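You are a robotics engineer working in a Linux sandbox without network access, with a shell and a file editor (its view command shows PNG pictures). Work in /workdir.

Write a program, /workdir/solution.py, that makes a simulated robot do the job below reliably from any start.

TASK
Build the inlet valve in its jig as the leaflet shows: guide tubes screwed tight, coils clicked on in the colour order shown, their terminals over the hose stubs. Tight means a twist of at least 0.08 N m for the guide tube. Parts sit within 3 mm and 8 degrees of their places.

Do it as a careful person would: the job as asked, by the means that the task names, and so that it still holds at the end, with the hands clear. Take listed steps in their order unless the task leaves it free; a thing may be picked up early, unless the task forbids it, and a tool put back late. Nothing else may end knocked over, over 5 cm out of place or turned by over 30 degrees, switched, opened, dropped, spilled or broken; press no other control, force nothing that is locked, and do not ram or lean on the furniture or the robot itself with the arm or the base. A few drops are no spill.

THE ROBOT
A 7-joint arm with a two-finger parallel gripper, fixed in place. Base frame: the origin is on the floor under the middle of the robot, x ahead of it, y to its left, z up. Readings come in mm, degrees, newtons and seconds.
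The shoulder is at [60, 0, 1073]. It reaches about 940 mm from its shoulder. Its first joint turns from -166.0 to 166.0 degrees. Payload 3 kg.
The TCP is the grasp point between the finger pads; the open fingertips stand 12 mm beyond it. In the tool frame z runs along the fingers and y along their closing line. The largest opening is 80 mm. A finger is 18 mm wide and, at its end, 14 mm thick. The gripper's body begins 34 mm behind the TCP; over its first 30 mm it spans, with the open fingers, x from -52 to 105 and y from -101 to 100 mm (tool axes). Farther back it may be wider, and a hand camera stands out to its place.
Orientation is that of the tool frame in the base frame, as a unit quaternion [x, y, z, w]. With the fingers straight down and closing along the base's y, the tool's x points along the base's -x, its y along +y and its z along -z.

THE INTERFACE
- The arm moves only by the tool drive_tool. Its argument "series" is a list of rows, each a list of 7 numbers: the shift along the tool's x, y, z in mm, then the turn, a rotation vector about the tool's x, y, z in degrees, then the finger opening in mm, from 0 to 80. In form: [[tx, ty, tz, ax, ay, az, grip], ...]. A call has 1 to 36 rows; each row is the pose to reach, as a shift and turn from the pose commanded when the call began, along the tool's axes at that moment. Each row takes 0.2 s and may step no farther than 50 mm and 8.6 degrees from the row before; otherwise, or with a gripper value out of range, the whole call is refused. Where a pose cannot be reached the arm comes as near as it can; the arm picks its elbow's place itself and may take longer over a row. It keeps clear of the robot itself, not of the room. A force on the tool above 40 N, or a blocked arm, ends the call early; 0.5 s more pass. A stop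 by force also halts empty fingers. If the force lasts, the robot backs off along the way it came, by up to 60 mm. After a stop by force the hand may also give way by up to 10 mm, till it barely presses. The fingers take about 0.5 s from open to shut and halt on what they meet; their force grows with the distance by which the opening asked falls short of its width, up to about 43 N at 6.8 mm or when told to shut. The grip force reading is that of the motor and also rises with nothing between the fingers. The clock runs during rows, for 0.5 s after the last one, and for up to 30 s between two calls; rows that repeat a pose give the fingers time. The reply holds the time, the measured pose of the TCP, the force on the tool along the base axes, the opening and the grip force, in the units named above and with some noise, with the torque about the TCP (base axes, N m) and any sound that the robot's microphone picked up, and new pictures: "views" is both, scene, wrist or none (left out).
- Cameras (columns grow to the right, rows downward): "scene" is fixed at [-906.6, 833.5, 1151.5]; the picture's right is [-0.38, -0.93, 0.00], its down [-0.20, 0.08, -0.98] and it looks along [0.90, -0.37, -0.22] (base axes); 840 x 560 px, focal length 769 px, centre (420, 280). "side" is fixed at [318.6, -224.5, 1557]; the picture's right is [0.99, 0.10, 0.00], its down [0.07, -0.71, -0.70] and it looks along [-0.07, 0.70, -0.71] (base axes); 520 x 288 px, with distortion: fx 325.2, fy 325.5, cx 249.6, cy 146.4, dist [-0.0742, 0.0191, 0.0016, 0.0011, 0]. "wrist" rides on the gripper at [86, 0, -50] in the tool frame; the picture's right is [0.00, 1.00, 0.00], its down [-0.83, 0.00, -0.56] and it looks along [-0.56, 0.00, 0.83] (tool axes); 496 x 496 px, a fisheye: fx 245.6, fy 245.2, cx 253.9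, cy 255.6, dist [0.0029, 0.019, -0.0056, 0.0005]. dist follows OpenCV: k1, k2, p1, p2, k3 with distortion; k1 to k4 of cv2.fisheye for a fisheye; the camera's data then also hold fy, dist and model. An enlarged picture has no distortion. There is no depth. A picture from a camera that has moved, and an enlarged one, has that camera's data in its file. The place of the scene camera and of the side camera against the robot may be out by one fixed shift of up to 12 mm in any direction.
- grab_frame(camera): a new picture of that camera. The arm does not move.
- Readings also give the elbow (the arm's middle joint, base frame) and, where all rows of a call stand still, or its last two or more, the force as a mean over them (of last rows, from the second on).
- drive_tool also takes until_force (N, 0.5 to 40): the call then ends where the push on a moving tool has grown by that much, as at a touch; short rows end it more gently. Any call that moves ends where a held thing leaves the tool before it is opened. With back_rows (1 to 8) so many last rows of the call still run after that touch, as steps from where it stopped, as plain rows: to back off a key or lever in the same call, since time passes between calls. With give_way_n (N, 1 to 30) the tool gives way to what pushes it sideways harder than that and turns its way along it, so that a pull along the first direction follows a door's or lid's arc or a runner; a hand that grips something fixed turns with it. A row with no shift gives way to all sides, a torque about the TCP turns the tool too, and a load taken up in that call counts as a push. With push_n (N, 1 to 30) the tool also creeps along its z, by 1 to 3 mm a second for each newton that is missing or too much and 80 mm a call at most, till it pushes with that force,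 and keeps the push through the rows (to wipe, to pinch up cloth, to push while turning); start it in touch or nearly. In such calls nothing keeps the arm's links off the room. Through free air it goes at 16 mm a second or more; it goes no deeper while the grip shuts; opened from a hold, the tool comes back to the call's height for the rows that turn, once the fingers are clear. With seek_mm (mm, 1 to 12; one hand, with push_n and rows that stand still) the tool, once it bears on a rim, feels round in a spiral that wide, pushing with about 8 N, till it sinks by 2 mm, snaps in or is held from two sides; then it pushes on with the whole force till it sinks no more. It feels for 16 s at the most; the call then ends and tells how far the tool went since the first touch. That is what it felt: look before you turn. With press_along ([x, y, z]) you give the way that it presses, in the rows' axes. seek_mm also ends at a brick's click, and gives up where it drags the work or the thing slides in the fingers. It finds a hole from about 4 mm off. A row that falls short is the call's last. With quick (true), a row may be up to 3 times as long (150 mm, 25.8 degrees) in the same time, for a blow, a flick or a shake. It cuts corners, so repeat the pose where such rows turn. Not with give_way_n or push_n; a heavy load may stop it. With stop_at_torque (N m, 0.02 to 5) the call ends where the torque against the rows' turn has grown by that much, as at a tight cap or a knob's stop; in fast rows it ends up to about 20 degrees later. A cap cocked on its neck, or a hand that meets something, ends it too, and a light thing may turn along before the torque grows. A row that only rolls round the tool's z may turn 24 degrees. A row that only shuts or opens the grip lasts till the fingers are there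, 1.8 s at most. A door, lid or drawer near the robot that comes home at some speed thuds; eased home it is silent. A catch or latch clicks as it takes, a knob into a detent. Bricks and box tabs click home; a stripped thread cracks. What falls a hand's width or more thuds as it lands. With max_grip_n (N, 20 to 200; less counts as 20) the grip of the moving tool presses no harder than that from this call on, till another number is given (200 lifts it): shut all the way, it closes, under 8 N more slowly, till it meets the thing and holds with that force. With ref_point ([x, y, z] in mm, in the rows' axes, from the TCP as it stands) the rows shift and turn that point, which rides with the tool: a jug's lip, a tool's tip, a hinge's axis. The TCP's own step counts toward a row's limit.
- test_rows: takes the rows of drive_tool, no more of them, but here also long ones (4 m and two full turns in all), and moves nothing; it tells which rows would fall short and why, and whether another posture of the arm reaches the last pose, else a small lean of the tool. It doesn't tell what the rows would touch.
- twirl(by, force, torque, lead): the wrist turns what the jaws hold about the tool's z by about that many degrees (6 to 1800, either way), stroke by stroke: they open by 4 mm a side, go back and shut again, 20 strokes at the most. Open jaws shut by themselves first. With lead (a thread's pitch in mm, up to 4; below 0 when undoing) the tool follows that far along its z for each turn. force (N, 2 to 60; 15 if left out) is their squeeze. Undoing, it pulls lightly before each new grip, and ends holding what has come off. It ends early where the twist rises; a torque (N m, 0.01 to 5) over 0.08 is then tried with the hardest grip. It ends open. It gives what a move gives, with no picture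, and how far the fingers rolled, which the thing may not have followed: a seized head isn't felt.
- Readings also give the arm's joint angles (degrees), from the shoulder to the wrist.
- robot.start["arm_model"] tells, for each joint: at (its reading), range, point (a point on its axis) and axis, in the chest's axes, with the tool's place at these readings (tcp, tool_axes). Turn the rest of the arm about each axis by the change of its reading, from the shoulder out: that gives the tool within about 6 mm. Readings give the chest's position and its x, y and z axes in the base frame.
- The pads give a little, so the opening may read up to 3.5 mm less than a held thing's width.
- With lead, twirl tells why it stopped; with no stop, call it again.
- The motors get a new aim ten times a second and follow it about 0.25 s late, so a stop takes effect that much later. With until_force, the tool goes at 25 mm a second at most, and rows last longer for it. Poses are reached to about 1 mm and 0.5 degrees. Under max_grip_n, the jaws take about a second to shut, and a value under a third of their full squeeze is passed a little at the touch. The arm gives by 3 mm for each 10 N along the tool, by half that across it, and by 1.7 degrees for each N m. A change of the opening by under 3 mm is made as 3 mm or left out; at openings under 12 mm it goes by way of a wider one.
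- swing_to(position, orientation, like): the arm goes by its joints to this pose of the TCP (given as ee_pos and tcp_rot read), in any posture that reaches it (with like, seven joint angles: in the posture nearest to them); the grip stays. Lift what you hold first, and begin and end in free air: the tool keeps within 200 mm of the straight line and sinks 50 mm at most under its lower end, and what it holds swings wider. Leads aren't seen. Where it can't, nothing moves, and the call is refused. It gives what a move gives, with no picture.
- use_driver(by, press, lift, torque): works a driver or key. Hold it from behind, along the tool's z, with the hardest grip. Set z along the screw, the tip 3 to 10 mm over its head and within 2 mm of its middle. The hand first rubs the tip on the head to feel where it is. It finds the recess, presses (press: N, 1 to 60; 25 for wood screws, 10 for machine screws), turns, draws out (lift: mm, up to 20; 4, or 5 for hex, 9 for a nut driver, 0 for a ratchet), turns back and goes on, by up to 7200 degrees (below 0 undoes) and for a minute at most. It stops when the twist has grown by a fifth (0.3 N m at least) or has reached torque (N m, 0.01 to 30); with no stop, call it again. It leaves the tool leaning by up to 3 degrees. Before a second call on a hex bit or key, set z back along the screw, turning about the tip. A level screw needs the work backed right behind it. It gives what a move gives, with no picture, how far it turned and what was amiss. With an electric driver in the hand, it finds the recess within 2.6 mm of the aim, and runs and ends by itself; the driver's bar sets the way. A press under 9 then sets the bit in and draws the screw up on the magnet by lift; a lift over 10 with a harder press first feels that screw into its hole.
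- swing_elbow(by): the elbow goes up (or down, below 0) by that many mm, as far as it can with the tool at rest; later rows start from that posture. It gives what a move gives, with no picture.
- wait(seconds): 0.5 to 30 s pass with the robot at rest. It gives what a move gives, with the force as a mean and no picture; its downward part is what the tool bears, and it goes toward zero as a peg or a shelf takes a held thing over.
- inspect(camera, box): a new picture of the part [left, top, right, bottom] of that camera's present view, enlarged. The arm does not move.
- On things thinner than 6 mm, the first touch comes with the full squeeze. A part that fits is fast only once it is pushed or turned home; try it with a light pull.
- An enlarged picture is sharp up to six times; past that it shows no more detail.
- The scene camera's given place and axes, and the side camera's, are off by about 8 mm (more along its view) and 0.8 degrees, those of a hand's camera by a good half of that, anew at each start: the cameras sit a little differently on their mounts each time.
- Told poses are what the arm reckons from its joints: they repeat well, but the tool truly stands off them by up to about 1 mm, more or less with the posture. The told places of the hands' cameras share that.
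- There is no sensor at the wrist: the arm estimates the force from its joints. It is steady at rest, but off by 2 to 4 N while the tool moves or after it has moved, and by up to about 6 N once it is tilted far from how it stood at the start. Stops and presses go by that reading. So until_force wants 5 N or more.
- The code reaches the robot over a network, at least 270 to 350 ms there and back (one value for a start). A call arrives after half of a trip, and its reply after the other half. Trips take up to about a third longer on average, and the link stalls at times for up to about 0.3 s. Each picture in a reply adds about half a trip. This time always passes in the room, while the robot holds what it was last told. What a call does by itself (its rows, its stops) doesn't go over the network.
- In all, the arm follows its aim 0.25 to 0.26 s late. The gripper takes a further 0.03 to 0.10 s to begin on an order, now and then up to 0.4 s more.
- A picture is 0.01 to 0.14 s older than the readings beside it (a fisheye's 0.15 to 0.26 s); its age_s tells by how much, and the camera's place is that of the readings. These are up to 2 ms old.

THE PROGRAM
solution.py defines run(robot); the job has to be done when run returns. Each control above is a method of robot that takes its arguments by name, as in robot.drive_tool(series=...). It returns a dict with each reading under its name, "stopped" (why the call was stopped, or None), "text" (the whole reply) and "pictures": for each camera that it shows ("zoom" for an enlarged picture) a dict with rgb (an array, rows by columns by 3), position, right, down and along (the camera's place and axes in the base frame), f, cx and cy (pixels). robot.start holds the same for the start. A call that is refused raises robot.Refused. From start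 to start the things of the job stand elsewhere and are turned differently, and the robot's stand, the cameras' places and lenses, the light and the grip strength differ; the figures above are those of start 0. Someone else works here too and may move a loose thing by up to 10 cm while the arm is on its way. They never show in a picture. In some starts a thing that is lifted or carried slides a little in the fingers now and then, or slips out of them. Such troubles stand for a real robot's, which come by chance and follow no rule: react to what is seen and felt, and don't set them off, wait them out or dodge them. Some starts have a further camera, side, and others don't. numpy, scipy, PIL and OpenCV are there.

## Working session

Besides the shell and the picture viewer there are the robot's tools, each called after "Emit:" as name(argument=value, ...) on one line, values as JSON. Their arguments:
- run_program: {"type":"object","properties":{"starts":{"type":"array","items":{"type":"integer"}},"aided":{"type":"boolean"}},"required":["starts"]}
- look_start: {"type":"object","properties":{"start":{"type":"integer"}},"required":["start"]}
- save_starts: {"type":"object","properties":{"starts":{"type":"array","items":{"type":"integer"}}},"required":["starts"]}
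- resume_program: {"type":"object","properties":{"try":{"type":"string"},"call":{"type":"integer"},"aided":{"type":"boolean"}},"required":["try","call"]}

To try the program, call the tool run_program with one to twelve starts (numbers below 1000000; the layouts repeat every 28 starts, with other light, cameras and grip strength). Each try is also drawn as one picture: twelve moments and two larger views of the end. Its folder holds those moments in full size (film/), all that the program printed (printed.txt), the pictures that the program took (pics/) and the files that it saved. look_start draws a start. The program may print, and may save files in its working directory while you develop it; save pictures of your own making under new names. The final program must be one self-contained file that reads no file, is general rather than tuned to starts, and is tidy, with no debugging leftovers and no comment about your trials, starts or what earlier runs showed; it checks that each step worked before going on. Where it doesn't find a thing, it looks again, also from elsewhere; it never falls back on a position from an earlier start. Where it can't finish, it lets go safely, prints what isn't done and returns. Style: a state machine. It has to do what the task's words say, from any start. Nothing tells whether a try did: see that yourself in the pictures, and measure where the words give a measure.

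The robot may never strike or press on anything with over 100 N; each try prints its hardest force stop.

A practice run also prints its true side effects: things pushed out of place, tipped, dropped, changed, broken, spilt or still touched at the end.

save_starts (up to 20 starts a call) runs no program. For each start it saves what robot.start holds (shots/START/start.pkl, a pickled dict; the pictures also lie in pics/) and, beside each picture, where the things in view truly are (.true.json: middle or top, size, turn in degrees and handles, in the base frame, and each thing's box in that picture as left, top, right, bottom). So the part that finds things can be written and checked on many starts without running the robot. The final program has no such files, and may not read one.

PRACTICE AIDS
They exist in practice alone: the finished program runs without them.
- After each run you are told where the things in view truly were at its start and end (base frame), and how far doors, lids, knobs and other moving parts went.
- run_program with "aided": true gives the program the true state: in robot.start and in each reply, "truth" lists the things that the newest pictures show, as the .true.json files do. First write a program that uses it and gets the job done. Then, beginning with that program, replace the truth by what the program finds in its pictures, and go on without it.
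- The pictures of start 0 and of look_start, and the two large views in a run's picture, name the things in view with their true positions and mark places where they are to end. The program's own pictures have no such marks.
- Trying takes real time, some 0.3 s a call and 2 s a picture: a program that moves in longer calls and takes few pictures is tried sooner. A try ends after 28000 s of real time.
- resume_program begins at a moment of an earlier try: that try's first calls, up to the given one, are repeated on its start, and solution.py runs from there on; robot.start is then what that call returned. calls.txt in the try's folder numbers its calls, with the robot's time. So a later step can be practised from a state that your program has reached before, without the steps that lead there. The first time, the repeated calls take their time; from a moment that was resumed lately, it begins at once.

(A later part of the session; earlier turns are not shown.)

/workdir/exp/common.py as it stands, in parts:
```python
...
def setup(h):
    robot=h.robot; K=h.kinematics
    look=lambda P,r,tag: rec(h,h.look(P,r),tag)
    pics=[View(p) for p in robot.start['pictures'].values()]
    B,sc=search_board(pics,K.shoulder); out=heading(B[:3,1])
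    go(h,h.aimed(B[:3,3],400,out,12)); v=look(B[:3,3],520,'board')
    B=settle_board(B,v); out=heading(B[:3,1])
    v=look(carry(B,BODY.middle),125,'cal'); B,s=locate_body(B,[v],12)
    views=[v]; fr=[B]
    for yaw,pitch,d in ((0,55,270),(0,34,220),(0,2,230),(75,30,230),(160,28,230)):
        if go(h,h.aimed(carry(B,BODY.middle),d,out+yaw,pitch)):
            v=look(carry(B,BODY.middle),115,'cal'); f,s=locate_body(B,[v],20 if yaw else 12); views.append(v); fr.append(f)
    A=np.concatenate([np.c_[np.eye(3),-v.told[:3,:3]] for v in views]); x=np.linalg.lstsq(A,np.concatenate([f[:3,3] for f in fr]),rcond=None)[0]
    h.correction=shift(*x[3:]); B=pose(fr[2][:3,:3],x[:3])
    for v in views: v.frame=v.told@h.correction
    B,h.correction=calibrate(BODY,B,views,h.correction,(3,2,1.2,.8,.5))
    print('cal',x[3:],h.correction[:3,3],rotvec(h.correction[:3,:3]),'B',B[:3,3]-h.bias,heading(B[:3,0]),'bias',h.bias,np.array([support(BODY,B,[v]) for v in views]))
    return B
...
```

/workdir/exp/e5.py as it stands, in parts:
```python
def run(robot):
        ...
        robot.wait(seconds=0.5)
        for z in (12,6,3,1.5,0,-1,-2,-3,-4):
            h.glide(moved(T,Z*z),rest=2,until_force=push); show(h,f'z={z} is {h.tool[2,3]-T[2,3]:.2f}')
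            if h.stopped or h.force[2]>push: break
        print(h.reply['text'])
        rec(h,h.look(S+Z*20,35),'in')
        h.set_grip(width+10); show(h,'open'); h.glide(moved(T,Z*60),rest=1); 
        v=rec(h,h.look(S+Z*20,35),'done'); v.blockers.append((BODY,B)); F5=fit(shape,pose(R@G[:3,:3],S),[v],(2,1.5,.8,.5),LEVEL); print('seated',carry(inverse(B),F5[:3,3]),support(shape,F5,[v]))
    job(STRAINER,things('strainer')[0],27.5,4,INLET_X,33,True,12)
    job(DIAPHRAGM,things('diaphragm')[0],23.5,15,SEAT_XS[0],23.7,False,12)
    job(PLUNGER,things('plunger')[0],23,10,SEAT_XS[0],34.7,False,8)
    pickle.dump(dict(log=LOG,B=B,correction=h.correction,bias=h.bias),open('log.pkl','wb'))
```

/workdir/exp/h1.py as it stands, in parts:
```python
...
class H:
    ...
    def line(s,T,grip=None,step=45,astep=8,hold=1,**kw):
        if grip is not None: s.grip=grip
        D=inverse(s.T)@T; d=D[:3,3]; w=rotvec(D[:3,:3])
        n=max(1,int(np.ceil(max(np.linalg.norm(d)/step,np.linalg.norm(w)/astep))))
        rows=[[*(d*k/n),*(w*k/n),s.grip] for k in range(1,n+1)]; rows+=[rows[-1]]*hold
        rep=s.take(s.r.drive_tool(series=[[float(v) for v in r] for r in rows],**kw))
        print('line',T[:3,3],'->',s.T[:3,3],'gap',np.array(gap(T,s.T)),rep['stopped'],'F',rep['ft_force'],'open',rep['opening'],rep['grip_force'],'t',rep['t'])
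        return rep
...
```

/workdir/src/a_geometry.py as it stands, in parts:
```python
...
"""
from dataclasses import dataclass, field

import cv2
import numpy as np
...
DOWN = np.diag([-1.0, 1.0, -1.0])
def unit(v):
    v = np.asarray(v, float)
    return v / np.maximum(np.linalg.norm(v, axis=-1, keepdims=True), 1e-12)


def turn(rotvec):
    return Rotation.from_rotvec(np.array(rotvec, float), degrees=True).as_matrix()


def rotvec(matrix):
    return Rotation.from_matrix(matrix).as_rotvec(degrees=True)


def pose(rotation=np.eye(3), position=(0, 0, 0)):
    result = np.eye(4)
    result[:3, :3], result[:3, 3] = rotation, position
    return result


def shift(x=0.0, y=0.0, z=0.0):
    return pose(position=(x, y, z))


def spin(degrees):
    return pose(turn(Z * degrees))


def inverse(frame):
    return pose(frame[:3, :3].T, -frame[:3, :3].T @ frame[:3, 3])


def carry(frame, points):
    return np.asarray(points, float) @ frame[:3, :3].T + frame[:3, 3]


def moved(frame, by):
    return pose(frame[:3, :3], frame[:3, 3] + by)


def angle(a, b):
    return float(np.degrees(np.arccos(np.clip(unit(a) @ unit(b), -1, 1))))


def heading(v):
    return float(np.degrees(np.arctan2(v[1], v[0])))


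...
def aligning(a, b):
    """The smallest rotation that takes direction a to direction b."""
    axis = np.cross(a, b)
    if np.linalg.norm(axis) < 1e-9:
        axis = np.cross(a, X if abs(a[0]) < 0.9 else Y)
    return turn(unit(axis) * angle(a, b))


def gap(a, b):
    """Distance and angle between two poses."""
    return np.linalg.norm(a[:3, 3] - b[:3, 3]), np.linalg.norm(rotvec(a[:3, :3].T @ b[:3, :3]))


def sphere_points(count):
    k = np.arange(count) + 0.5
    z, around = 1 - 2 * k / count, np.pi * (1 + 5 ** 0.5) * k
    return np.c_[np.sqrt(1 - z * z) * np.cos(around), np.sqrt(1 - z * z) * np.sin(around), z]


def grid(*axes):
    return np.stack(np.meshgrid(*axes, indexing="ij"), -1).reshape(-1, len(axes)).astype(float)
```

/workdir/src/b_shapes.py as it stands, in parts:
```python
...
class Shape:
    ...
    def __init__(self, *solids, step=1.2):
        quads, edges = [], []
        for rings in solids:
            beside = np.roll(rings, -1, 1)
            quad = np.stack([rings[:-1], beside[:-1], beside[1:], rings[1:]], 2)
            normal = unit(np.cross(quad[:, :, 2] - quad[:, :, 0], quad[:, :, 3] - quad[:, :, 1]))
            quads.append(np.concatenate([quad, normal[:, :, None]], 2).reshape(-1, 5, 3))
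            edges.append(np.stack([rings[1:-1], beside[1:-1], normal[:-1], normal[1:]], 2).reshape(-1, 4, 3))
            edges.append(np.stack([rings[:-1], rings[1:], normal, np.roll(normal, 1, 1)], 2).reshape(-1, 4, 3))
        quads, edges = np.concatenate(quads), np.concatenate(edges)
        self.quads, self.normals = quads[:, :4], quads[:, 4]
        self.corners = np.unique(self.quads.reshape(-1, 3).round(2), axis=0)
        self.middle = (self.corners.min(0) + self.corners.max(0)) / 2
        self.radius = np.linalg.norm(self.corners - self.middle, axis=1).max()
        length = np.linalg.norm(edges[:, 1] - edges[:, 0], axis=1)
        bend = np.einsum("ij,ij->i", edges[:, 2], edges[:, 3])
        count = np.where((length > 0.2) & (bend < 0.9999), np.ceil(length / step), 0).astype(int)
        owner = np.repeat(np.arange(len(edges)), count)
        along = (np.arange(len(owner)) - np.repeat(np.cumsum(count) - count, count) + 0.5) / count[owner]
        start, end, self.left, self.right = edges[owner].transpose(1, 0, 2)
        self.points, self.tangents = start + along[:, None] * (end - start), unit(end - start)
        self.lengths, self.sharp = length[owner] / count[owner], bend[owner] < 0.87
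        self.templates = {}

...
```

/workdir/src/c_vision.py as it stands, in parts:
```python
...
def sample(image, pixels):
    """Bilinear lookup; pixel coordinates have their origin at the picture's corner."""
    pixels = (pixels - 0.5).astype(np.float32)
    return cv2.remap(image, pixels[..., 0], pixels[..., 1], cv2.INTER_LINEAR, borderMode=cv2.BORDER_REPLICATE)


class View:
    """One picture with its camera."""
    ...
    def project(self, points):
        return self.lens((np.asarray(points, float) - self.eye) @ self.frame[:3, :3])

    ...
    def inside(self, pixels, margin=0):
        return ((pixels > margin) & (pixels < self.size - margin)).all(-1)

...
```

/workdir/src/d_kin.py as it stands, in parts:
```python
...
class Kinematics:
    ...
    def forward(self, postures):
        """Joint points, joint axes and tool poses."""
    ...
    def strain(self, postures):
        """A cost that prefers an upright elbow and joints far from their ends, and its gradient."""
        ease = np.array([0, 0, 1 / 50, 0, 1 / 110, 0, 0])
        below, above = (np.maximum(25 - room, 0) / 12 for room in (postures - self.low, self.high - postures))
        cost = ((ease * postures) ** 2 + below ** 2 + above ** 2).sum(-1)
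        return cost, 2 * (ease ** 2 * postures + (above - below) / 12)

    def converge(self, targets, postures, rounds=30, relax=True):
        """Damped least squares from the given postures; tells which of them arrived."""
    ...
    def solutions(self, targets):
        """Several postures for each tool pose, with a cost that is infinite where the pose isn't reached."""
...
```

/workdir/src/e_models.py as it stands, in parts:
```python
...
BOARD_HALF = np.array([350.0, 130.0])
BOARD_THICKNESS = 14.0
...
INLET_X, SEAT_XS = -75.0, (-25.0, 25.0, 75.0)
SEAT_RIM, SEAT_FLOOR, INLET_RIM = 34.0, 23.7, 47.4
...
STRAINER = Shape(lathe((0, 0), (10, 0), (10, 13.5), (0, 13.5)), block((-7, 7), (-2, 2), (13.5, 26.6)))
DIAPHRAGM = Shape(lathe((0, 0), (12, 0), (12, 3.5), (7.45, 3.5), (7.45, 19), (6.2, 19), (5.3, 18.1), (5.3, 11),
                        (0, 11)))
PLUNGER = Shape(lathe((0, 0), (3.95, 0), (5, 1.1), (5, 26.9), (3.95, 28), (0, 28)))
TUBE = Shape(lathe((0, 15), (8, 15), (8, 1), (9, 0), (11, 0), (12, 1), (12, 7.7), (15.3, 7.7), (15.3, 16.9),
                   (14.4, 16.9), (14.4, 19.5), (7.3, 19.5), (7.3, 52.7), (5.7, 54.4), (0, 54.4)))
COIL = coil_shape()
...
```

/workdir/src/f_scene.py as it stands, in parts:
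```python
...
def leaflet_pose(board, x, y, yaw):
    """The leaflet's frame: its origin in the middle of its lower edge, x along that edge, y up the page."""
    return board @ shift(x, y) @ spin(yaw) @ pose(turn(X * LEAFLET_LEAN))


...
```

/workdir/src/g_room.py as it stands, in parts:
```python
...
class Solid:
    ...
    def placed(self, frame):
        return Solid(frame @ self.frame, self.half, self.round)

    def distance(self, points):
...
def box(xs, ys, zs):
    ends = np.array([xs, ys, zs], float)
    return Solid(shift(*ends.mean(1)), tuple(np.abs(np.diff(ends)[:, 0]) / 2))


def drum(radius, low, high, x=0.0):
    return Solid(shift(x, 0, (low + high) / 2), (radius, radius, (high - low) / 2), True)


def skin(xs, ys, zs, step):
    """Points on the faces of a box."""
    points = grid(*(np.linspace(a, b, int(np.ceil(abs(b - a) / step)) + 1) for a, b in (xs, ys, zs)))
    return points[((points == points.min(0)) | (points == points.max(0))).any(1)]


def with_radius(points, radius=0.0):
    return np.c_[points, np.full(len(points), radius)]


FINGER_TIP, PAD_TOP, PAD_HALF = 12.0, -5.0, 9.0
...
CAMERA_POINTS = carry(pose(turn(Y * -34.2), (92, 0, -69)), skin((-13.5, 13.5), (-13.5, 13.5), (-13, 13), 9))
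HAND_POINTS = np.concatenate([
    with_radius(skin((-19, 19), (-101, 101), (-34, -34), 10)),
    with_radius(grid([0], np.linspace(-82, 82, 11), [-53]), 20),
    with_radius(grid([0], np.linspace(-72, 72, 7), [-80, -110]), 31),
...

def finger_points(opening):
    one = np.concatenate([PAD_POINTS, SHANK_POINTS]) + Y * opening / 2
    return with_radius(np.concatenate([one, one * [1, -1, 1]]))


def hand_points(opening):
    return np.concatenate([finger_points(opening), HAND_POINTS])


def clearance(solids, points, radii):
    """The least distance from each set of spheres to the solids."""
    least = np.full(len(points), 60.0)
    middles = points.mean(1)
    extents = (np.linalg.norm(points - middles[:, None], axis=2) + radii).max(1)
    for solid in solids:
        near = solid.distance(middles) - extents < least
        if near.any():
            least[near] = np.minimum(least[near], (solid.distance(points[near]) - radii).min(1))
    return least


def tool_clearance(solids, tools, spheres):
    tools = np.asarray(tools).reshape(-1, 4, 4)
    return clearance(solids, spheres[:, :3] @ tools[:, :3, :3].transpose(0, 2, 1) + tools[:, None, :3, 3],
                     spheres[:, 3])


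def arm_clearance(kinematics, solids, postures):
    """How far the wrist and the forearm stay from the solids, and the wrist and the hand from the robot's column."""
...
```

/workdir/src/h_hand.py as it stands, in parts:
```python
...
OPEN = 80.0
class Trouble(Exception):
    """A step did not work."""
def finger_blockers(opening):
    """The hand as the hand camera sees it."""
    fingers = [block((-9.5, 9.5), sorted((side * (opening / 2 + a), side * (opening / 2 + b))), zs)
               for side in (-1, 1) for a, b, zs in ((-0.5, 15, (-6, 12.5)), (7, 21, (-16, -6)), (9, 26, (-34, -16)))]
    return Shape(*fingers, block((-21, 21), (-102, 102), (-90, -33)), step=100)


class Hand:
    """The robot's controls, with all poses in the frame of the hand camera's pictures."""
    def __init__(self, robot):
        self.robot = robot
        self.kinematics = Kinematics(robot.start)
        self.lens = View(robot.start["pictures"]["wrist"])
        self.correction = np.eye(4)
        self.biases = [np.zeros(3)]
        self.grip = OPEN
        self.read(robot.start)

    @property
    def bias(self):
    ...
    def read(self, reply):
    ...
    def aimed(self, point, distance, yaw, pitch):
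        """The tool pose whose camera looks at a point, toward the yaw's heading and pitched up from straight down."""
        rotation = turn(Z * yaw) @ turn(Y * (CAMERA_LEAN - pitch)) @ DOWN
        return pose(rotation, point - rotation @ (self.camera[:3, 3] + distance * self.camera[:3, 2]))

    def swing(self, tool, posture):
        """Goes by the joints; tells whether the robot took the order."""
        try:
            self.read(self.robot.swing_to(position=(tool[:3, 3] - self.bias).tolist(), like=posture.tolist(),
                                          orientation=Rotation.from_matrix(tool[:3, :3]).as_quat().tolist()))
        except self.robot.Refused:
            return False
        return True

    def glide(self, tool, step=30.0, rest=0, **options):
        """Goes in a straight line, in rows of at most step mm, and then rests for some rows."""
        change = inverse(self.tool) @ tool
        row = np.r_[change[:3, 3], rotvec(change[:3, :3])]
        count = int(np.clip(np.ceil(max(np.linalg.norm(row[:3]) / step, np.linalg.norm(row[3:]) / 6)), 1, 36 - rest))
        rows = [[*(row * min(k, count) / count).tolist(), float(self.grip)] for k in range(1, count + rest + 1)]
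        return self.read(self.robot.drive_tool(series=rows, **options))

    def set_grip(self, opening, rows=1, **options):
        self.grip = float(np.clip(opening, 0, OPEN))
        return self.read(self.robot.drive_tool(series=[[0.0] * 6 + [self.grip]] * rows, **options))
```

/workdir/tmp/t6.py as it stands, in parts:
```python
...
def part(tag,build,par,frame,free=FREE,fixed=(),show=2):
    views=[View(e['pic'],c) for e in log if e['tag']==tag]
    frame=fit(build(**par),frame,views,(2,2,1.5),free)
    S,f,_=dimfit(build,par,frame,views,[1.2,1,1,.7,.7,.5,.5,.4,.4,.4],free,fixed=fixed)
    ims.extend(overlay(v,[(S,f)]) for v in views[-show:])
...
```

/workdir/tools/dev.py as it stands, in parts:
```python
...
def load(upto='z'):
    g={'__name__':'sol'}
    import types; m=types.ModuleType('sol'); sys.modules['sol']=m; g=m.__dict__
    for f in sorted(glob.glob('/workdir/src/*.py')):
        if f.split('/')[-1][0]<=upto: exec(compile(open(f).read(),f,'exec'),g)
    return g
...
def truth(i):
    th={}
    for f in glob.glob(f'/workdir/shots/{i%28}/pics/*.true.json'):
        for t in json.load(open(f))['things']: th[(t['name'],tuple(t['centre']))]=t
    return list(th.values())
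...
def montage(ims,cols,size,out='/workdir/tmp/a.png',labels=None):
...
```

```bash
cd /workdir && python3 - <<'E'
import sys; sys.path.insert(0,'tools')
from dev import *; globals().update(load())
# ortho picture of the board from survey views to measure rack / jig
def mkview(e,corr): return View(dict(rgb=cv2.imdecode(e['rgb'],1),right=e['told'][:3,0],down=e['told'][:3,1],along=e['told'][:3,2],position=e['told'][:3,3],f=e['f'],cx=e['c'][0],cy=e['c'][1]),corr)
ims=[]
for s in (28,29,31):
    d=pickle.load(open(f'runs/007_start{s}/log.pkl','rb'))
    vs=[mkview(e,d['correction']) for e in d['log'] if e['tag'].startswith('survey')]
    P=grid(np.arange(60,-60,-.25),np.arange(-330,150,.25)).reshape(480,-1,2)[...,::-1]
    W=carry(d['B'],np.dstack([P,np.full(P.shape[:2],8.)]))
    best=np.zeros(P.shape[:2]); out=np.zeros(P.shape[:2]+(3,),np.uint8)
    for v in vs:
        px=v.project(W); q=v.inside(px)*unit(v.eye-W)[...,2]; m=q>best; out[m]=sample(v.rgb,px)[m]; best=np.maximum(best,q)
    for x in range(-320,150,20): cv2.line(out,((x+330)*4,0),((x+330)*4,20),(255,0,0)); cv2.putText(out,str(x),((x+330)*4,35),0,.4,(255,255,0))
    for y in range(-40,60,20): cv2.line(out,(0,(60-y)*4),(20,(60-y)*4),(255,0,0))
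    ims.append(out)
montage(ims,1,1920)
E
```

```text
(no output)
```

View /workdir/tmp/a.png

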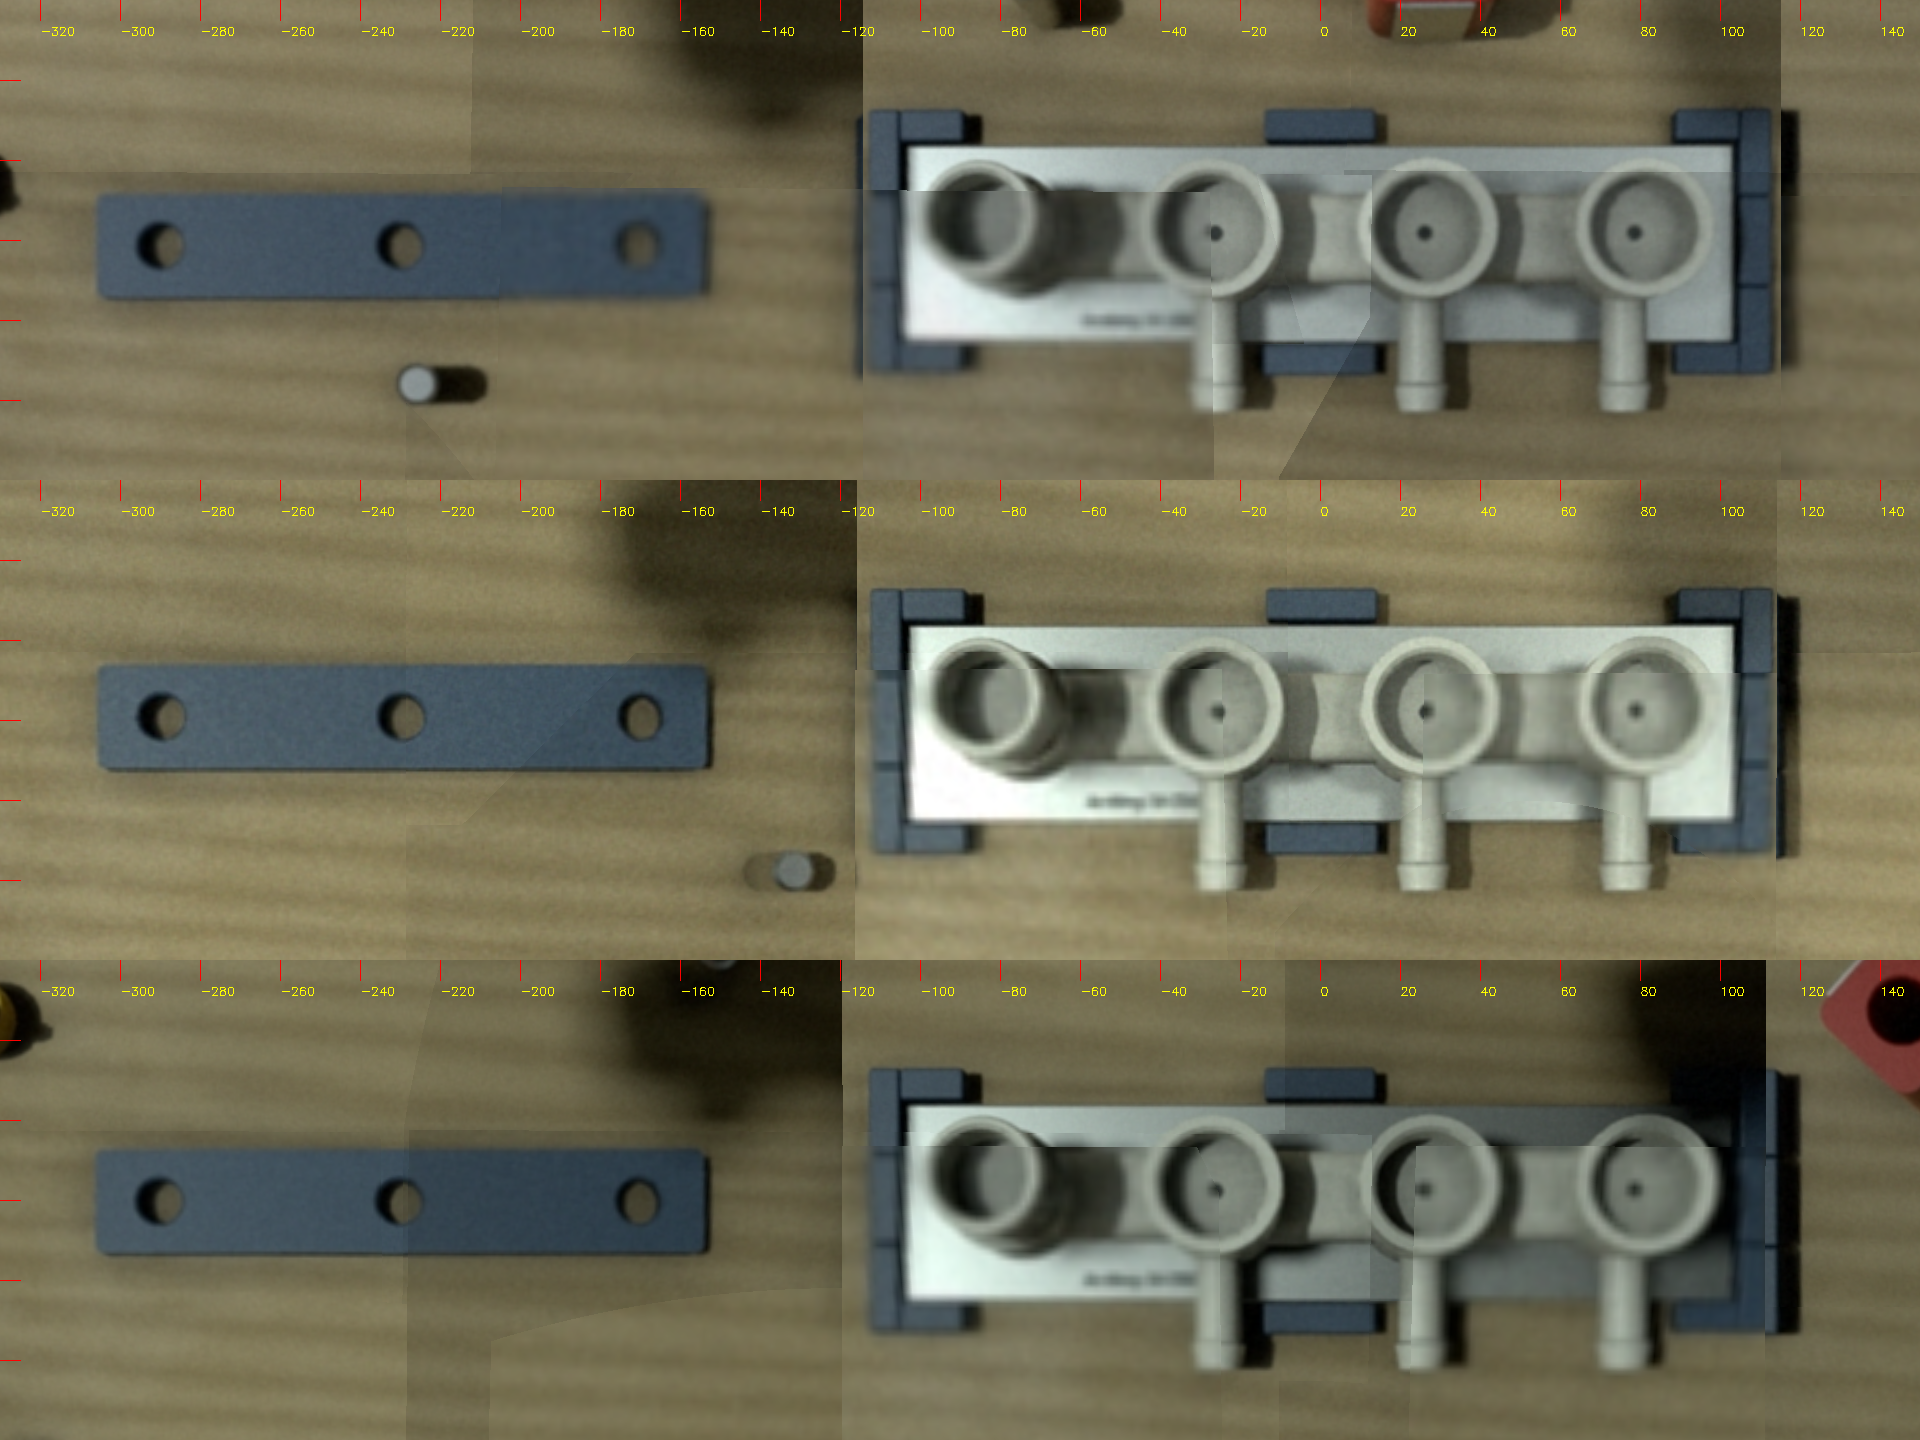

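```bash
cd /workdir && python3 - <<'E'
import re
s=open('src/h_hand.py').read()
s=s.replace('''        self.grip = OPEN
        self.read(robot.start)
''','''        self.grip = OPEN
        self.read(robot.start)
        self.aim = self.tool
''')
old=s[s.index('    def swing(self'):]
new='''    def swing(self, tool, posture):
        """Goes by the joints; tells whether the robot took the order."""
        try:
            self.read(self.robot.swing_to(position=(tool[:3, 3] - self.bias).tolist(), like=posture.tolist(),
                                          orientation=Rotation.from_matrix(tool[:3, :3]).as_quat().tolist()))
        except self.robot.Refused:
            return False
        self.arrive(tool)
        return True

    def glide(self, tool, step=20.0, rest=0, **options):
        """Goes in a straight line, in rows of at most step mm, and then rests for some rows."""
        change = inverse(self.aim) @ tool
        row = np.r_[change[:3, 3], rotvec(change[:3, :3])]
        count = int(np.clip(np.ceil(max(np.linalg.norm(row[:3]) / step, np.linalg.norm(row[3:]) / 6)), 1, 36 - rest))
        rows = [[*(row * min(k, count) / count).tolist(), float(self.grip)] for k in range(1, count + rest + 1)]
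        self.read(self.robot.drive_tool(series=rows, **options))
        self.arrive(tool)

    def arrive(self, tool):
        """Rows count from the commanded pose, which after a stop is where the tool stands."""
        self.aim = self.tool if self.stopped else tool

    def set_grip(self, opening, **options):
        self.grip = float(np.clip(opening, 0, OPEN))
        self.read(self.robot.drive_tool(series=[[0.0] * 6 + [self.grip]], **options))


'''
s=s.replace(old,new)
open('src/h_hand.py','w').write(s)
E
cat > src/i_parts.py <<'E'
# ---------------------------------------------------------------------------------------------------------------------
# The kinds of parts and the ways to hold them
# ---------------------------------------------------------------------------------------------------------------------

FINGER_MARGIN, HAND_MARGIN, ARM_MARGIN = 1.2, 6.0, 15.0
SPARE_OPENINGS = (14.0, 6.0)


@dataclass
class Face:
    """Where the pads can press on a part: the closing line, the width along it and points midway between the pads."""
    closing: np.ndarray
    width: float
    points: np.ndarray


@dataclass
class Grips:
    """Tool poses in a part's frame, each with the part's width between the pads and a cost."""
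    tools: np.ndarray
    widths: np.ndarray
    costs: np.ndarray

    def __getitem__(self, index):
        return Grips(self.tools[index], self.widths[index], self.costs[index])

    def __len__(self):
        return len(self.costs)

    @staticmethod
    def joined(groups):
        return Grips(*(np.concatenate(column) for column in zip(*((g.tools, g.widths, g.costs) for g in groups))))

    def turned(self, step):
        """These grips all round the part's axis."""
        return Grips.joined([Grips(spin(yaw) @ self.tools, self.widths, self.costs) for yaw in range(0, 360, step)])


def side(radius, low, high):
    return Face(Y, 2 * radius, grid([0], [0], np.arange(low, high + 0.1)))


def face_grips(face, solids, middle):
    """The grips on a face that give the pads a long contact and keep the hand off the rest of the part."""
    base = aligning(Y, face.closing)
    flat = face.points @ base
    places = grid(np.arange(flat[:, 0].min() - 14, flat[:, 0].max() + 14, 2.3), [flat[0, 1]],
                  np.arange(flat[:, 2].min() - 14, flat[:, 2].max() + 14, 2.3)) @ base.T
    groups = []
    for lean in range(0, 360, 6):
        rotation = base @ turn(Y * lean)
        local = ((face.points - places[:, None]) @ rotation)[..., ::2] - [0, (FINGER_TIP + PAD_TOP) / 2]
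        on_pad = (np.abs(local) < [PAD_HALF - 0.5, (FINGER_TIP - PAD_TOP) / 2 - 0.5]).all(-1)
        weights = on_pad[..., None] / np.maximum(on_pad.sum(1), 1)[:, None, None]
        centre = (local * weights).sum(1)
        length = np.sqrt(12 * ((local - centre[:, None]) ** 2 * weights).sum((1, 2)))
        costs = (0.2 * np.maximum(14 - length, 0) + 0.08 * np.linalg.norm(centre, axis=1)
                 + 0.02 * np.linalg.norm(places - middle, axis=1))
        tools = np.tile(pose(rotation), (len(places), 1, 1))
        tools[:, :3, 3] = places
        groups.append(Grips(tools, np.full(len(places), face.width), costs)[length >= 5.5])
    grips = Grips.joined(groups)
    grips = grips[tool_clearance(solids, grips.tools, finger_points(face.width + 4)) > 1.5]
    return grips[tool_clearance(solids, grips.tools, PALM_POINTS) > 4]


@dataclass(eq=False)
class Kind:
    """period: its symmetry about z, 0 if round; rests: tilts on a flat top, with the flips needed to stand it up."""
    name: str
    shape: Shape
    solids: list
    period: int
    rests: list
    faces: list
    top_face: Face
    top_height: float

    def __post_init__(self):
        self.rests = [(flips, self.resting(turn(tilt))) for flips, tilt in self.rests]
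        self.spheres = with_radius(self.shape.corners[::4])

    def resting(self, rotation):
        return pose(rotation, -Z * (self.shape.corners @ rotation.T)[:, 2].min())

    @cached_property
    def grips(self):
        grips = Grips.joined([face_grips(face, self.solids, self.shape.middle) for face in self.faces])
        return grips.turned(180 if self.name == "strainer" else 15) if self.period != 360 else grips

    @cached_property
    def top_grips(self):
        """The grips from straight above by which the part is put into the valve."""
        tool = pose(turn(Z * (heading(self.top_face.closing) - 90)) @ DOWN, Z * self.top_height)
        return Grips(tool[None], np.array([self.top_face.width]), np.zeros(1)).turned(180 if self.period else 15)

    def levelled(self, frame):
        """The same pose, with a round part turned about its axis so that its y is level."""
        level = np.cross(Z, frame[:3, 2])
        if self.period or np.linalg.norm(level) < 0.02:
            return frame
        return frame @ spin(heading(level @ frame[:3, :3]) - 90)

    def flips(self, frame):
        """How many flips the part needs; one that leans counts as a little worse than its nearest rest."""
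        up = frame[2, :3]
        offs = [angle(up, rest[2, :3]) if self.period == 360 else abs(angle(up, Z) - angle(rest[2, :3], Z))
                for _, rest in self.rests]
        return self.rests[int(np.argmin(offs))][0] + 0.5 * (min(offs) > 4)


def patch(xs, ys, zs):
    return grid(*(np.arange(low, high + 0.1, 1.5) for low, high in (xs, ys, zs)))


TAB = Face(Y, 4.0, patch((-6, 6), (0, 0), (14, 26)))
CUP, PIN, STEM = side(7.45, 4, 19), side(5, 1, 27), side(7.3, 20, 52)
YOKE = Face(X, 33.0, patch((0, 0), (-8.25, 8.25), (2, 29)))
COIL_ENDS = patch((-13.5, 13.5), (-13.5, 13.5), (15.5, 15.5))
COIL_FACES = [Face(sign * closing, width, points) for sign in (1, -1) for closing, width, points in (
    (X, YOKE.width, YOKE.points), (Z, 31.0, COIL_ENDS[np.linalg.norm(COIL_ENDS[:, :2], axis=1) > 8]))]

STRAINERS = Kind("strainer", STRAINER, [drum(10, 0, 13.5), box((-7, 7), (-2, 2), (13.5, 26.6))], 180,
                 [(0, 0 * Y), (1, 90 * Y), (1, -90 * X)], [TAB, side(10, 0, 13)], TAB, 27.5)
DIAPHRAGMS = Kind("diaphragm", DIAPHRAGM, [drum(12, 0, 3.5), drum(7.45, 3.5, 19)], 0,
                  [(0, 0 * Y), (1, 106.4 * Y), (2, 180 * Y)], [CUP], CUP, 23.5)
PLUNGERS = Kind("plunger", PLUNGER, [drum(5, 0, 28)], 0, [(0, 0 * Y), (1, 90 * Y)], [PIN], PIN, 24.0)
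TUBES = Kind("guide tube", TUBE, [drum(12, 0, 7.7), drum(15.3, 7.7, 19.5), drum(7.3, 19.5, 54.4)], 0,
             [(0, 0 * Y), (1, 102.5 * Y)], [STEM], STEM, 42.0)
COILS = Kind("coil", COIL, [box((-15.25, 15.25), (-15.25, 15.25), (0, 31)), box((-16.5, 16.5), (-9, 9), (1, 30)),
                            box((-10, 10), (-20.5, -15), (16.5, 29.2)), box((-5.5, 5.5), (-29.6, -20), (19.6, 26.3))],
             360, [(0, 0 * Y), (1, -90 * X), (2, 90 * Y), (2, -90 * Y), (2, 180 * Y)], COIL_FACES, YOKE, 29.0)


@dataclass(eq=False)
class Part:
    kind: Kind
    frame: np.ndarray
    colour: str = None
    fitted: bool = False

    @property
    def middle(self):
        return carry(self.frame, self.kind.shape.middle)

    @property
    def solids(self):
        return [solid.placed(self.frame) for solid in self.kind.solids]


E
cat > src/j_plan.py <<'E'
# ---------------------------------------------------------------------------------------------------------------------
# Planning
# ---------------------------------------------------------------------------------------------------------------------

APPROACH, LIFT = 45.0, 50.0
FAR = 3000.0
FLOORS = [box((-FAR, FAR), (-FAR, FAR), (-200, -BOARD_THICKNESS)), box((-350, 350), (-130, 130), (-100, 0))]
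RACK, JIG = box((-306, -154), (-13.5, 13.5), (-9, 8)), box((-113.5, 113.5), (-33.5, 33.5), (-9, 8))
BODY_SOLIDS = [drum(15, 0, INLET_RIM, INLET_X), box((-75, 75), (-10, 10), (0, 23)),
               *(drum(16, 0, SEAT_RIM, x) for x in SEAT_XS),
               *(box((x - 6.5, x + 6.5), (-42.5, 0), (0, 19)) for x in SEAT_XS)]
LEAFLET_SOLID = box((-215, 215), (-25, 302), (-40, 5))


@dataclass
class Station:
    """A tool pose with the posture that reaches it and the finger opening to have there."""
    tool: np.ndarray
    posture: np.ndarray
    opening: float = OPEN


class Room:
    """What is known of the workplace."""

    def __init__(self, board):
        self.board = self.body = board
        self.leaflet = None
        self.parts = []

    def solids(self, without=None):
        solids = [solid.placed(self.board) for solid in (*FLOORS, RACK, JIG)]
        solids += [solid.placed(self.body) for solid in BODY_SOLIDS]
        solids += [solid for part in self.parts if part is not without for solid in part.solids]
        if self.leaflet is None:
            return solids + [box((-400, 300), (260, 500), (0, 260)).placed(self.board),
                             box((-400, 300), (170, 500), (0, 130)).placed(self.board)]
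        return solids + [LEAFLET_SOLID.placed(self.leaflet)]

    def floor(self, point):
        """The height of the board or the table under a point."""
        on_board = (np.abs(carry(inverse(self.board), point)[..., :2]) < BOARD_HALF).all(-1)
        return self.board[2, 3] - BOARD_THICKNESS * ~on_board


def backed(tools, distance):
    return tools @ shift(z=-distance)


def raised(tools, height):
    return shift(z=height) @ tools


def lowest(tools, spheres):
    """The height of the lowest of some spheres that ride with each tool pose."""
    return (tools[:, 2, :3] @ spheres[:, :3].T - spheres[:, 3]).min(1) + tools[:, 2, 3]


def tightness(margin):
    return np.where(margin < 0, np.inf, 2.0 * np.exp(-np.maximum(margin, 0) / 3))


class Planner:
    """Chooses grips, places and ways that keep the hand and the arm clear."""

    def __init__(self, hand, room):
        self.hand, self.room, self.kinematics = hand, room, hand.kinematics

    def margins(self, tools, openings, without=None):
        """By how much the fingers and the hand are clear at each pose."""
        solids = self.room.solids(without)
        margins = (tool_clearance(solids, tools, HAND_POINTS) - HAND_MARGIN) / 3
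        openings = np.broadcast_to(openings, len(tools))
        for opening in np.unique(openings):
            same = (openings == opening) & (margins >= 0)
            if same.any():
                fingers = tool_clearance(solids, tools[same], finger_points(opening)) - FINGER_MARGIN
                margins[same] = np.minimum(margins[same], fingers)
        return margins

    def reach(self, tools, near=None):
        """The best posture for each pose and its cost, infinite if there is none."""
        postures, costs = self.kinematics.solutions(tools)
        clear = arm_clearance(self.kinematics, self.room.solids(), postures.reshape(-1, 7)).reshape(costs.shape)
        travel = np.abs(postures - (self.hand.posture if near is None else near)).max(2)
        costs = np.where(clear > ARM_MARGIN, 0.4 * costs + travel / 250 + np.exp(-clear / 20), np.inf)
        rows, best = np.arange(len(tools)), costs.argmin(1)
        return postures[rows, best], costs[rows, best]

    def workable(self, tools, widths, without, near=None):
        """Cost, posture and finger opening for working at each pose, coming and going by straight moves."""
        costs, openings = np.full(len(tools), np.inf), np.zeros(len(tools))
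        for k, spare in enumerate(SPARE_OPENINGS):
            margins = self.margins(tools, widths + spare, without)
            for way in (backed(tools, APPROACH / 3), backed(tools, APPROACH * 2 / 3), backed(tools, APPROACH),
                        raised(tools, LIFT / 2), raised(tools, LIFT)):
                free = margins >= 0
                margins[free] = np.minimum(margins[free], self.margins(way[free], widths[free] + spare, without) + 1)
            cost = tightness(margins) + 0.8 * k
            openings, costs = np.where(cost < costs, widths + spare, openings), np.minimum(cost, costs)
        postures, free = np.zeros((len(tools), 7)), np.isfinite(costs)
        if free.any():
            postures[free], effort = self.reach(tools[free], near)
            for way in (backed(tools[free], APPROACH), raised(tools[free], LIFT)):
                there, arrived = self.kinematics.converge(way, postures[free], 8, relax=False)
                effort = np.where(arrived, effort + 0.2 * self.kinematics.strain(there)[0], np.inf)
            costs[free] += effort
        return costs, postures, openings

    def cheapest(self, tools, widths, costs, without, wanted, near=None, batch=120, batches=25):
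        """Works through poses by rising cost till enough are workable; gives their indices, costs and stations."""
        found = []
        order = np.argsort(costs)[:np.isfinite(costs).sum()]
        for start in range(0, min(len(order), batch * batches), batch):
            index = order[start:start + batch]
            extra, postures, openings = self.workable(tools[index], widths[index], without, near)
            found += [(k, costs[k] + cost, Station(tools[k], posture, opening))
                      for k, cost, posture, opening in zip(index, extra, postures, openings) if np.isfinite(cost)]
            if sum(cost < costs[index[-1]] + 2.5 for _, cost, _ in found) >= wanted:
                break
        return sorted(found, key=lambda entry: entry[1])

    def top_grasp(self, part):
        """The station from which a standing part can be taken straight from above, or None."""
        grips = part.kind.top_grips
        found = self.cheapest(part.frame @ grips.tools, grips.widths, grips.costs, part, 1)
        return found[0][2] if found else None

    def free_spots(self, part):
        """Places on the board with room for a part, and their costs."""
        spots = carry(self.room.board, grid(np.arange(-320, 321, 40), [-108, -80, 70, 104], [0]))
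        others = self.room.solids(part)[len(FLOORS):]
        room = np.min([solid.distance(spots + Z * rise) for solid in others for rise in (4, 30)], axis=0)
        out = np.linalg.norm((spots - self.kinematics.shoulder)[:, :2], axis=1)
        costs = (np.exp((35 - room) / 15) + np.linalg.norm(spots - part.middle, axis=1) / 500
                 + np.linalg.norm(spots - self.room.board[:3, 3], axis=1) / 700)
        keep = (room > 30) & (out > 350) & (out < 720)
        return spots[keep], costs[keep]

    def put_down(self, part, held, width, rest, near=None):
        """The cheapest station at which a part, held at the given pose in the tool's frame, comes to a rest."""
        spots, spot_costs = self.free_spots(part)
        centred = shift(*-carry(rest, part.kind.shape.middle)[:2]) @ rest @ inverse(held)
        tools = np.array([shift(*spot) @ spin(yaw) @ centred for spot in spots for yaw in range(0, 360, 20)])
        lean = np.einsum("ij,ij->i", tools[:, :2, 2], unit((tools[:, :3, 3] - self.kinematics.shoulder)[:, :2]))
        costs = np.repeat(spot_costs, 18) + 0.5 * (1 - lean)
        costs[self.margins_on_floors(tools) < 0] = np.inf
        found = self.cheapest(tools, np.full(len(tools), width), costs, part, 4, near, batches=6)
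        return found[0][1:] if found else (np.inf, None)

    def margins_on_floors(self, tools):
        return tool_clearance(self.room.solids()[:len(FLOORS)], tools, HAND_CORNERS) - HAND_MARGIN

    def restaging(self, part, rest):
        """The grasp, and its width, by which a part can be taken up and set down in a given rest, or None."""
        grips = part.kind.grips
        picks, puts = part.kind.levelled(part.frame) @ grips.tools, rest @ grips.tools
        keep = (picks[:, 2, 2] < -0.2) & (puts[:, 2, 2] < -0.2)
        grips, picks, puts = grips[keep], picks[keep], puts[keep]
        pads = with_radius(grid([-PAD_HALF, PAD_HALF], [-14, 14], [FINGER_TIP]))
        above = lowest(puts, HAND_CORNERS) - HAND_MARGIN
        costs = (grips.costs + tightness(lowest(puts, pads) - FINGER_MARGIN) + 3 * np.abs(puts[:, 2, 1])
                 + tightness((above + BOARD_THICKNESS) / 6) + tightness(self.margins_on_floors(picks) / 3)
                 + 0.5 * (2 + picks[:, 2, 2] + puts[:, 2, 2]))
        costs[tool_clearance(self.room.solids()[:len(FLOORS)], picks, pads) < FINGER_MARGIN] = np.inf
        plans, tried = [], []
        for k, cost, station in self.cheapest(picks, grips.widths, costs, part, 12):
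            if len(plans) >= 3 or len(tried) >= 12:
                break
            if all(gap(station.tool, other)[1] > 5 or gap(station.tool, other)[0] > 6 for other in tried):
                tried.append(station.tool)
                extra, target = self.put_down(part, inverse(grips.tools[k]), grips.widths[k], rest, station.posture)
                if target:
                    plans.append((cost + extra, station, grips.widths[k]))
        return min(plans, key=lambda plan: plan[0])[1:] if plans else None

    def viewpoints(self, point, without=None, distances=(190, 250)):
        """Tool poses from which the hand camera has a free sight of a point, with postures, costs and directions."""
        out = heading(point - self.kinematics.shoulder)
        choices = grid(distances, np.arange(-180, 180, 30), [8, 30, 50])
        tools = np.array([self.hand.aimed(point, distance, out + yaw, pitch) for distance, yaw, pitch in choices])
        sights = (tools @ self.hand.camera)[:, :3, 3] - point
        lines = point + unit(sights)[:, None] * np.arange(20, 180, 10)[:, None]
        free_sight = clearance(self.room.solids(without)[len(FLOORS):], lines, np.zeros(lines.shape[1]))
        postures, costs = self.reach(tools)
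        costs += (choices[:, 0] - distances[0]) / 100 + np.clip(20 - free_sight, 0, None) / 8
        costs[self.margins(tools, self.hand.grip) < 5] = np.inf
        return tools, postures, costs, unit(sights)

    def swing_is_clear(self, start, end, spheres, without):
        postures = np.linspace(start, end, int(np.abs(end - start).max() / 2.5) + 3)
        tools = self.kinematics.forward(postures)[2]
        solids = self.room.solids(without)
        margins = np.minimum(tool_clearance(solids, tools, spheres), arm_clearance(self.kinematics, solids, postures))
        way = tools[:, :3, 3]
        from_ends = np.linalg.norm(way[:, None] - way[[0, -1]], axis=2)
        needed = np.minimum((margins[[0, -1]] - 2 + 0.15 * from_ends).min(1), 25)
        stray = np.linalg.norm(np.cross(way - way[0], unit(way[-1] - way[0])), axis=1).max()
        return (margins >= needed).all() and stray < 150 and way[:, 2].min() > way[[0, -1], 2].min() - 35

    def routes(self, goal, spheres, without):
        """Clear ways to a station as lists of stations, the most direct first."""
        here = Station(self.hand.tool, self.hand.posture)

        def near(station, tool):
            postures, arrived = self.kinematics.converge(tool[None], station.posture[None])
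            return Station(tool, postures[0]) if arrived[0] else None

        def between(height):
            posture = (here.posture + goal.posture) / 2
            tool = self.kinematics.forward(posture)[2][0]
            tool = pose(aligning(tool[:3, 2], -Z) @ tool[:3, :3], (here.tool[:3, 3] + goal.tool[:3, 3]) / 2)
            tool[2, 3] = self.room.board[2, 3] + height
            return near(Station(tool, posture), tool)

        def over(station, height):
            inward = unit((self.kinematics.shoulder - station.tool[:3, 3]) * [1, 1, 0])
            return near(station, moved(station.tool, (Z + 0.3 * inward) * height))

        def candidates():
            yield [goal]
            for height in (60, 130):
                up, down = over(here, height), over(goal, height)
                middle = between(100 + height)
                yield from ([up, goal], [down, goal], [middle, goal], [up, down, goal], [up, middle, down, goal])

        for route in candidates():
            if all(route) and all(self.swing_is_clear(a.posture, b.posture, spheres, without)
                                  for a, b in zip([here] + route, route)):
                yield route

    def travel(self, tool, posture, carried=None, held=None):
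        """Takes the hand to a pose, with a part that it may hold at the pose held in the tool's frame."""
        spheres = hand_points(self.hand.opening)
        if carried:
            spheres = np.concatenate([spheres, with_radius(carry(held, carried.kind.spheres[:, :3]))])
        goal = Station(tool, self.kinematics.converge(tool[None], posture[None], 12, relax=False)[0][0])
        for _ in range(3):
            for route in self.routes(goal, spheres, carried):
                before = self.hand.reply
                if all(self.hand.swing(station.tool, station.posture) and not self.hand.stopped for station in route):
                    return
                if self.hand.reply is not before:
                    break
        raise Trouble("no clear way for the arm")


E
python3 - <<'E'
s=open('/workdir/src/a_geometry.py').read()
s=s.replace("from dataclasses import dataclass, field\n","from dataclasses import dataclass\nfrom functools import cached_property\n")
open('/workdir/src/a_geometry.py','w').write(s)
s=open('/workdir/src/g_room.py').read()
s=s.replace('''HAND_POINTS = np.concatenate([
    with_radius(skin((-19, 19), (-101, 101), (-34, -34), 10)),
''','''PALM_POINTS = with_radius(skin((-19, 19), (-101, 101), (-34, -34), 10))
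HAND_POINTS = np.concatenate([
    PALM_POINTS,
''')
s=s.replace('''

def finger_points(opening):''','''HAND_CORNERS = HAND_POINTS[np.unique((sphere_points(400) @ HAND_POINTS[:, :3].T + HAND_POINTS[:, 3]).argmax(1))]


def finger_points(opening):''',1).replace("])\n\nHAND_CORNERS","])\nHAND_CORNERS")
s=s.replace('''    least = np.full(len(points), 60.0)
''','''    least = np.full(len(points), 60.0)
    if not len(points):
        return least
''')
open('/workdir/src/g_room.py','w').write(s)
E
cat >> tools/dev.py <<'E'
def mkview(e,corr):
    import cv2; g=sys.modules['sol']
    v=g.View(dict(rgb=cv2.imdecode(e['rgb'],1),right=e['told'][:3,0],down=e['told'][:3,1],along=e['told'][:3,2],position=e['told'][:3,3],f=e['f'],cx=e['c'][0],cy=e['c'][1]),corr)
    v.blockers=[(g.finger_blockers(e['opening']),e['T'])]; return v
class FakeRobot:
    class Refused(Exception): pass
    def __init__(s,i): s.start=start(i)
def true_board(i):
    g=sys.modules['sol']; th=truth(i)
    b=[t for t in th if t['name']=='inlet valve board']
    if b: return g.shift(b[0]['centre'][0],b[0]['centre'][1],754)@g.spin(b[0]['yaw'])
    b=[t for t in th if t['name']=='inlet valve body'][0]
    return g.shift(b['centre'][0],b['centre'][1],754)@g.spin(b['yaw'])@g.shift(0,9)
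E
cat > tmp/t1.py <<'E'
import sys; sys.path.insert(0,'tools')
from dev import *; t=time.time(); globals().update(load()); print(time.time()-t,len(HAND_POINTS),len(HAND_CORNERS),len(finger_points(10)))
for k in (STRAINERS,DIAPHRAGMS,PLUNGERS,TUBES,COILS):
    t=time.time(); print(k.name,len(k.grips),time.time()-t)
h=Hand(FakeRobot(0)); B=true_board(0); room=Room(B); room.leaflet=leaflet_pose(B,-16,187,9); P=Planner(h,room)
for kind,r,x,y,yaw,to in ((TUBES,1,200,-50,0,0),(TUBES,1,200,-50,90,0),(TUBES,1,200,-50,180,0),(TUBES,1,200,-50,270,0),(PLUNGERS,1,200,-50,30,0),(DIAPHRAGMS,1,200,-50,30,0),(COILS,1,200,-50,30,0),(COILS,2,200,-50,30,1),(COILS,4,200,-50,30,1),(DIAPHRAGMS,2,200,-50,30,1),(STRAINERS,1,200,-50,30,0),(STRAINERS,2,200,-50,30,0)):
    p=Part(kind,B@shift(x,y)@spin(yaw)@kind.rests[r][1]); room.parts=[p]; t=time.time()
    res=P.restaging(p,kind.rests[to][1])
    if res is None: print(kind.name,r,yaw,'NONE',time.time()-t); continue
    st,w=res; G=inverse(p.frame)@st.tool; c,tg=P.put_down(p,inverse(G),w,kind.rests[to][1],st.posture)
    print(kind.name,r,yaw,'pick lean',round(angle(st.tool[:3,2],-Z)),'cam up',st.tool[2,0]>0,'G',G[:3,3],'put lean',round(angle(tg.tool[:3,2],-Z)),carry(inverse(B),tg.tool[:3,3]),st.posture.round(),tg.posture.round(),round(c,1),round(time.time()-t,1))
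E
python3 tmp/t1.py
```

```text
0.35346508026123047 274 16 324
strainer 11072 1.3139448165893555
diaphragm 28320 0.32072901725769043
plunger 149016 0.39077091217041016
guide tube 77304 0.8955721855163574
coil 59882 15.219706535339355
guide tube 1 0 pick lean 25 cam up False G [-9.   0.  40.5] put lean 78 [327.37 -85.16  40.5 ] [  25.   20.    9.  145.   48.   29. -147.] [ -1.  33.  -1. 138.  76.  80.   8.] 3.0 1.3
guide tube 1 90 pick lean 25 cam up False G [-9.   0.  47.4] put lean 78 [  -3.8  -116.16   47.4 ] [  33.   29.   10.  126.   -8.   50. -175.] [101.  29.   1. 149. -97.  78.  -2.] 2.7 1.8
guide tube 1 180 pick lean 25 cam up False G [-9.   0.  40.5] put lean 78 [  -3.8  -116.16   40.5 ] [120.  38. -52. 148.  22.  19.  95.] [113.  31. -10. 148. -95.  73.  -1.] 2.9 1.3
guide tube 1 270 pick lean 25 cam up False G [-9.  -0.  45.1] put lean 78 [  -3.8  -116.16   45.1 ] [ -39.   42.   59.  155. -136.   29.   96.] [101.  29.   1. 149. -97.  78.  -2.] 2.7 1.5
plunger 1 30 pick lean 30 cam up False G [-11.3   0.   23.8] put lean 60 [  32.01 -115.99   23.8 ] [  29.   25.    6.  136.   30.   44. -157.] [101.  25.  -9. 148. -82.  57.  -9.] 2.6 1.3
diaphragm 1 30 NONE 0.011623859405517578
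coil 1 30 pick lean 30 cam up False G [  0.   -12.25  29.4 ] put lean 60 [  -2.91 -112.15   29.4 ] [  34.   28.   15.  128.  -24.   55. -187.] [ 92.  24.   2. 147. -91.  60. -10.] 2.6 2.0
coil 2 30 pick lean 30 cam up False G [-11.4 -13.7  15.5] put lean 60 [329.34 -86.54  28.93] [  50.   18.   -7.  148.  124.   20. -152.] [  6.  26.  -2. 143.  79.  62.  12.] 2.5 2.1
coil 4 30 pick lean 30 cam up False G [  0.   -12.25   4.1 ] put lean 60 [328.06 -88.06  27.48] [  53.   17.   -8.  149.  127.   20. -154.] [  7.  24.  -2. 147.  90.  60.  10.] 2.6 1.9
diaphragm 2 30 NONE 0.030179262161254883
strainer 1 30 pick lean 24 cam up False G [-12.2   0.   29.9] put lean 66 [  31.37 -116.63   29.9 ] [  31.   23.    5.  139.   27.   38. -154.] [104.  27.  -9. 147. -80.  63.  -8.] 2.7 1.2
strainer 2 30 NONE 0.0010073184967041016
```

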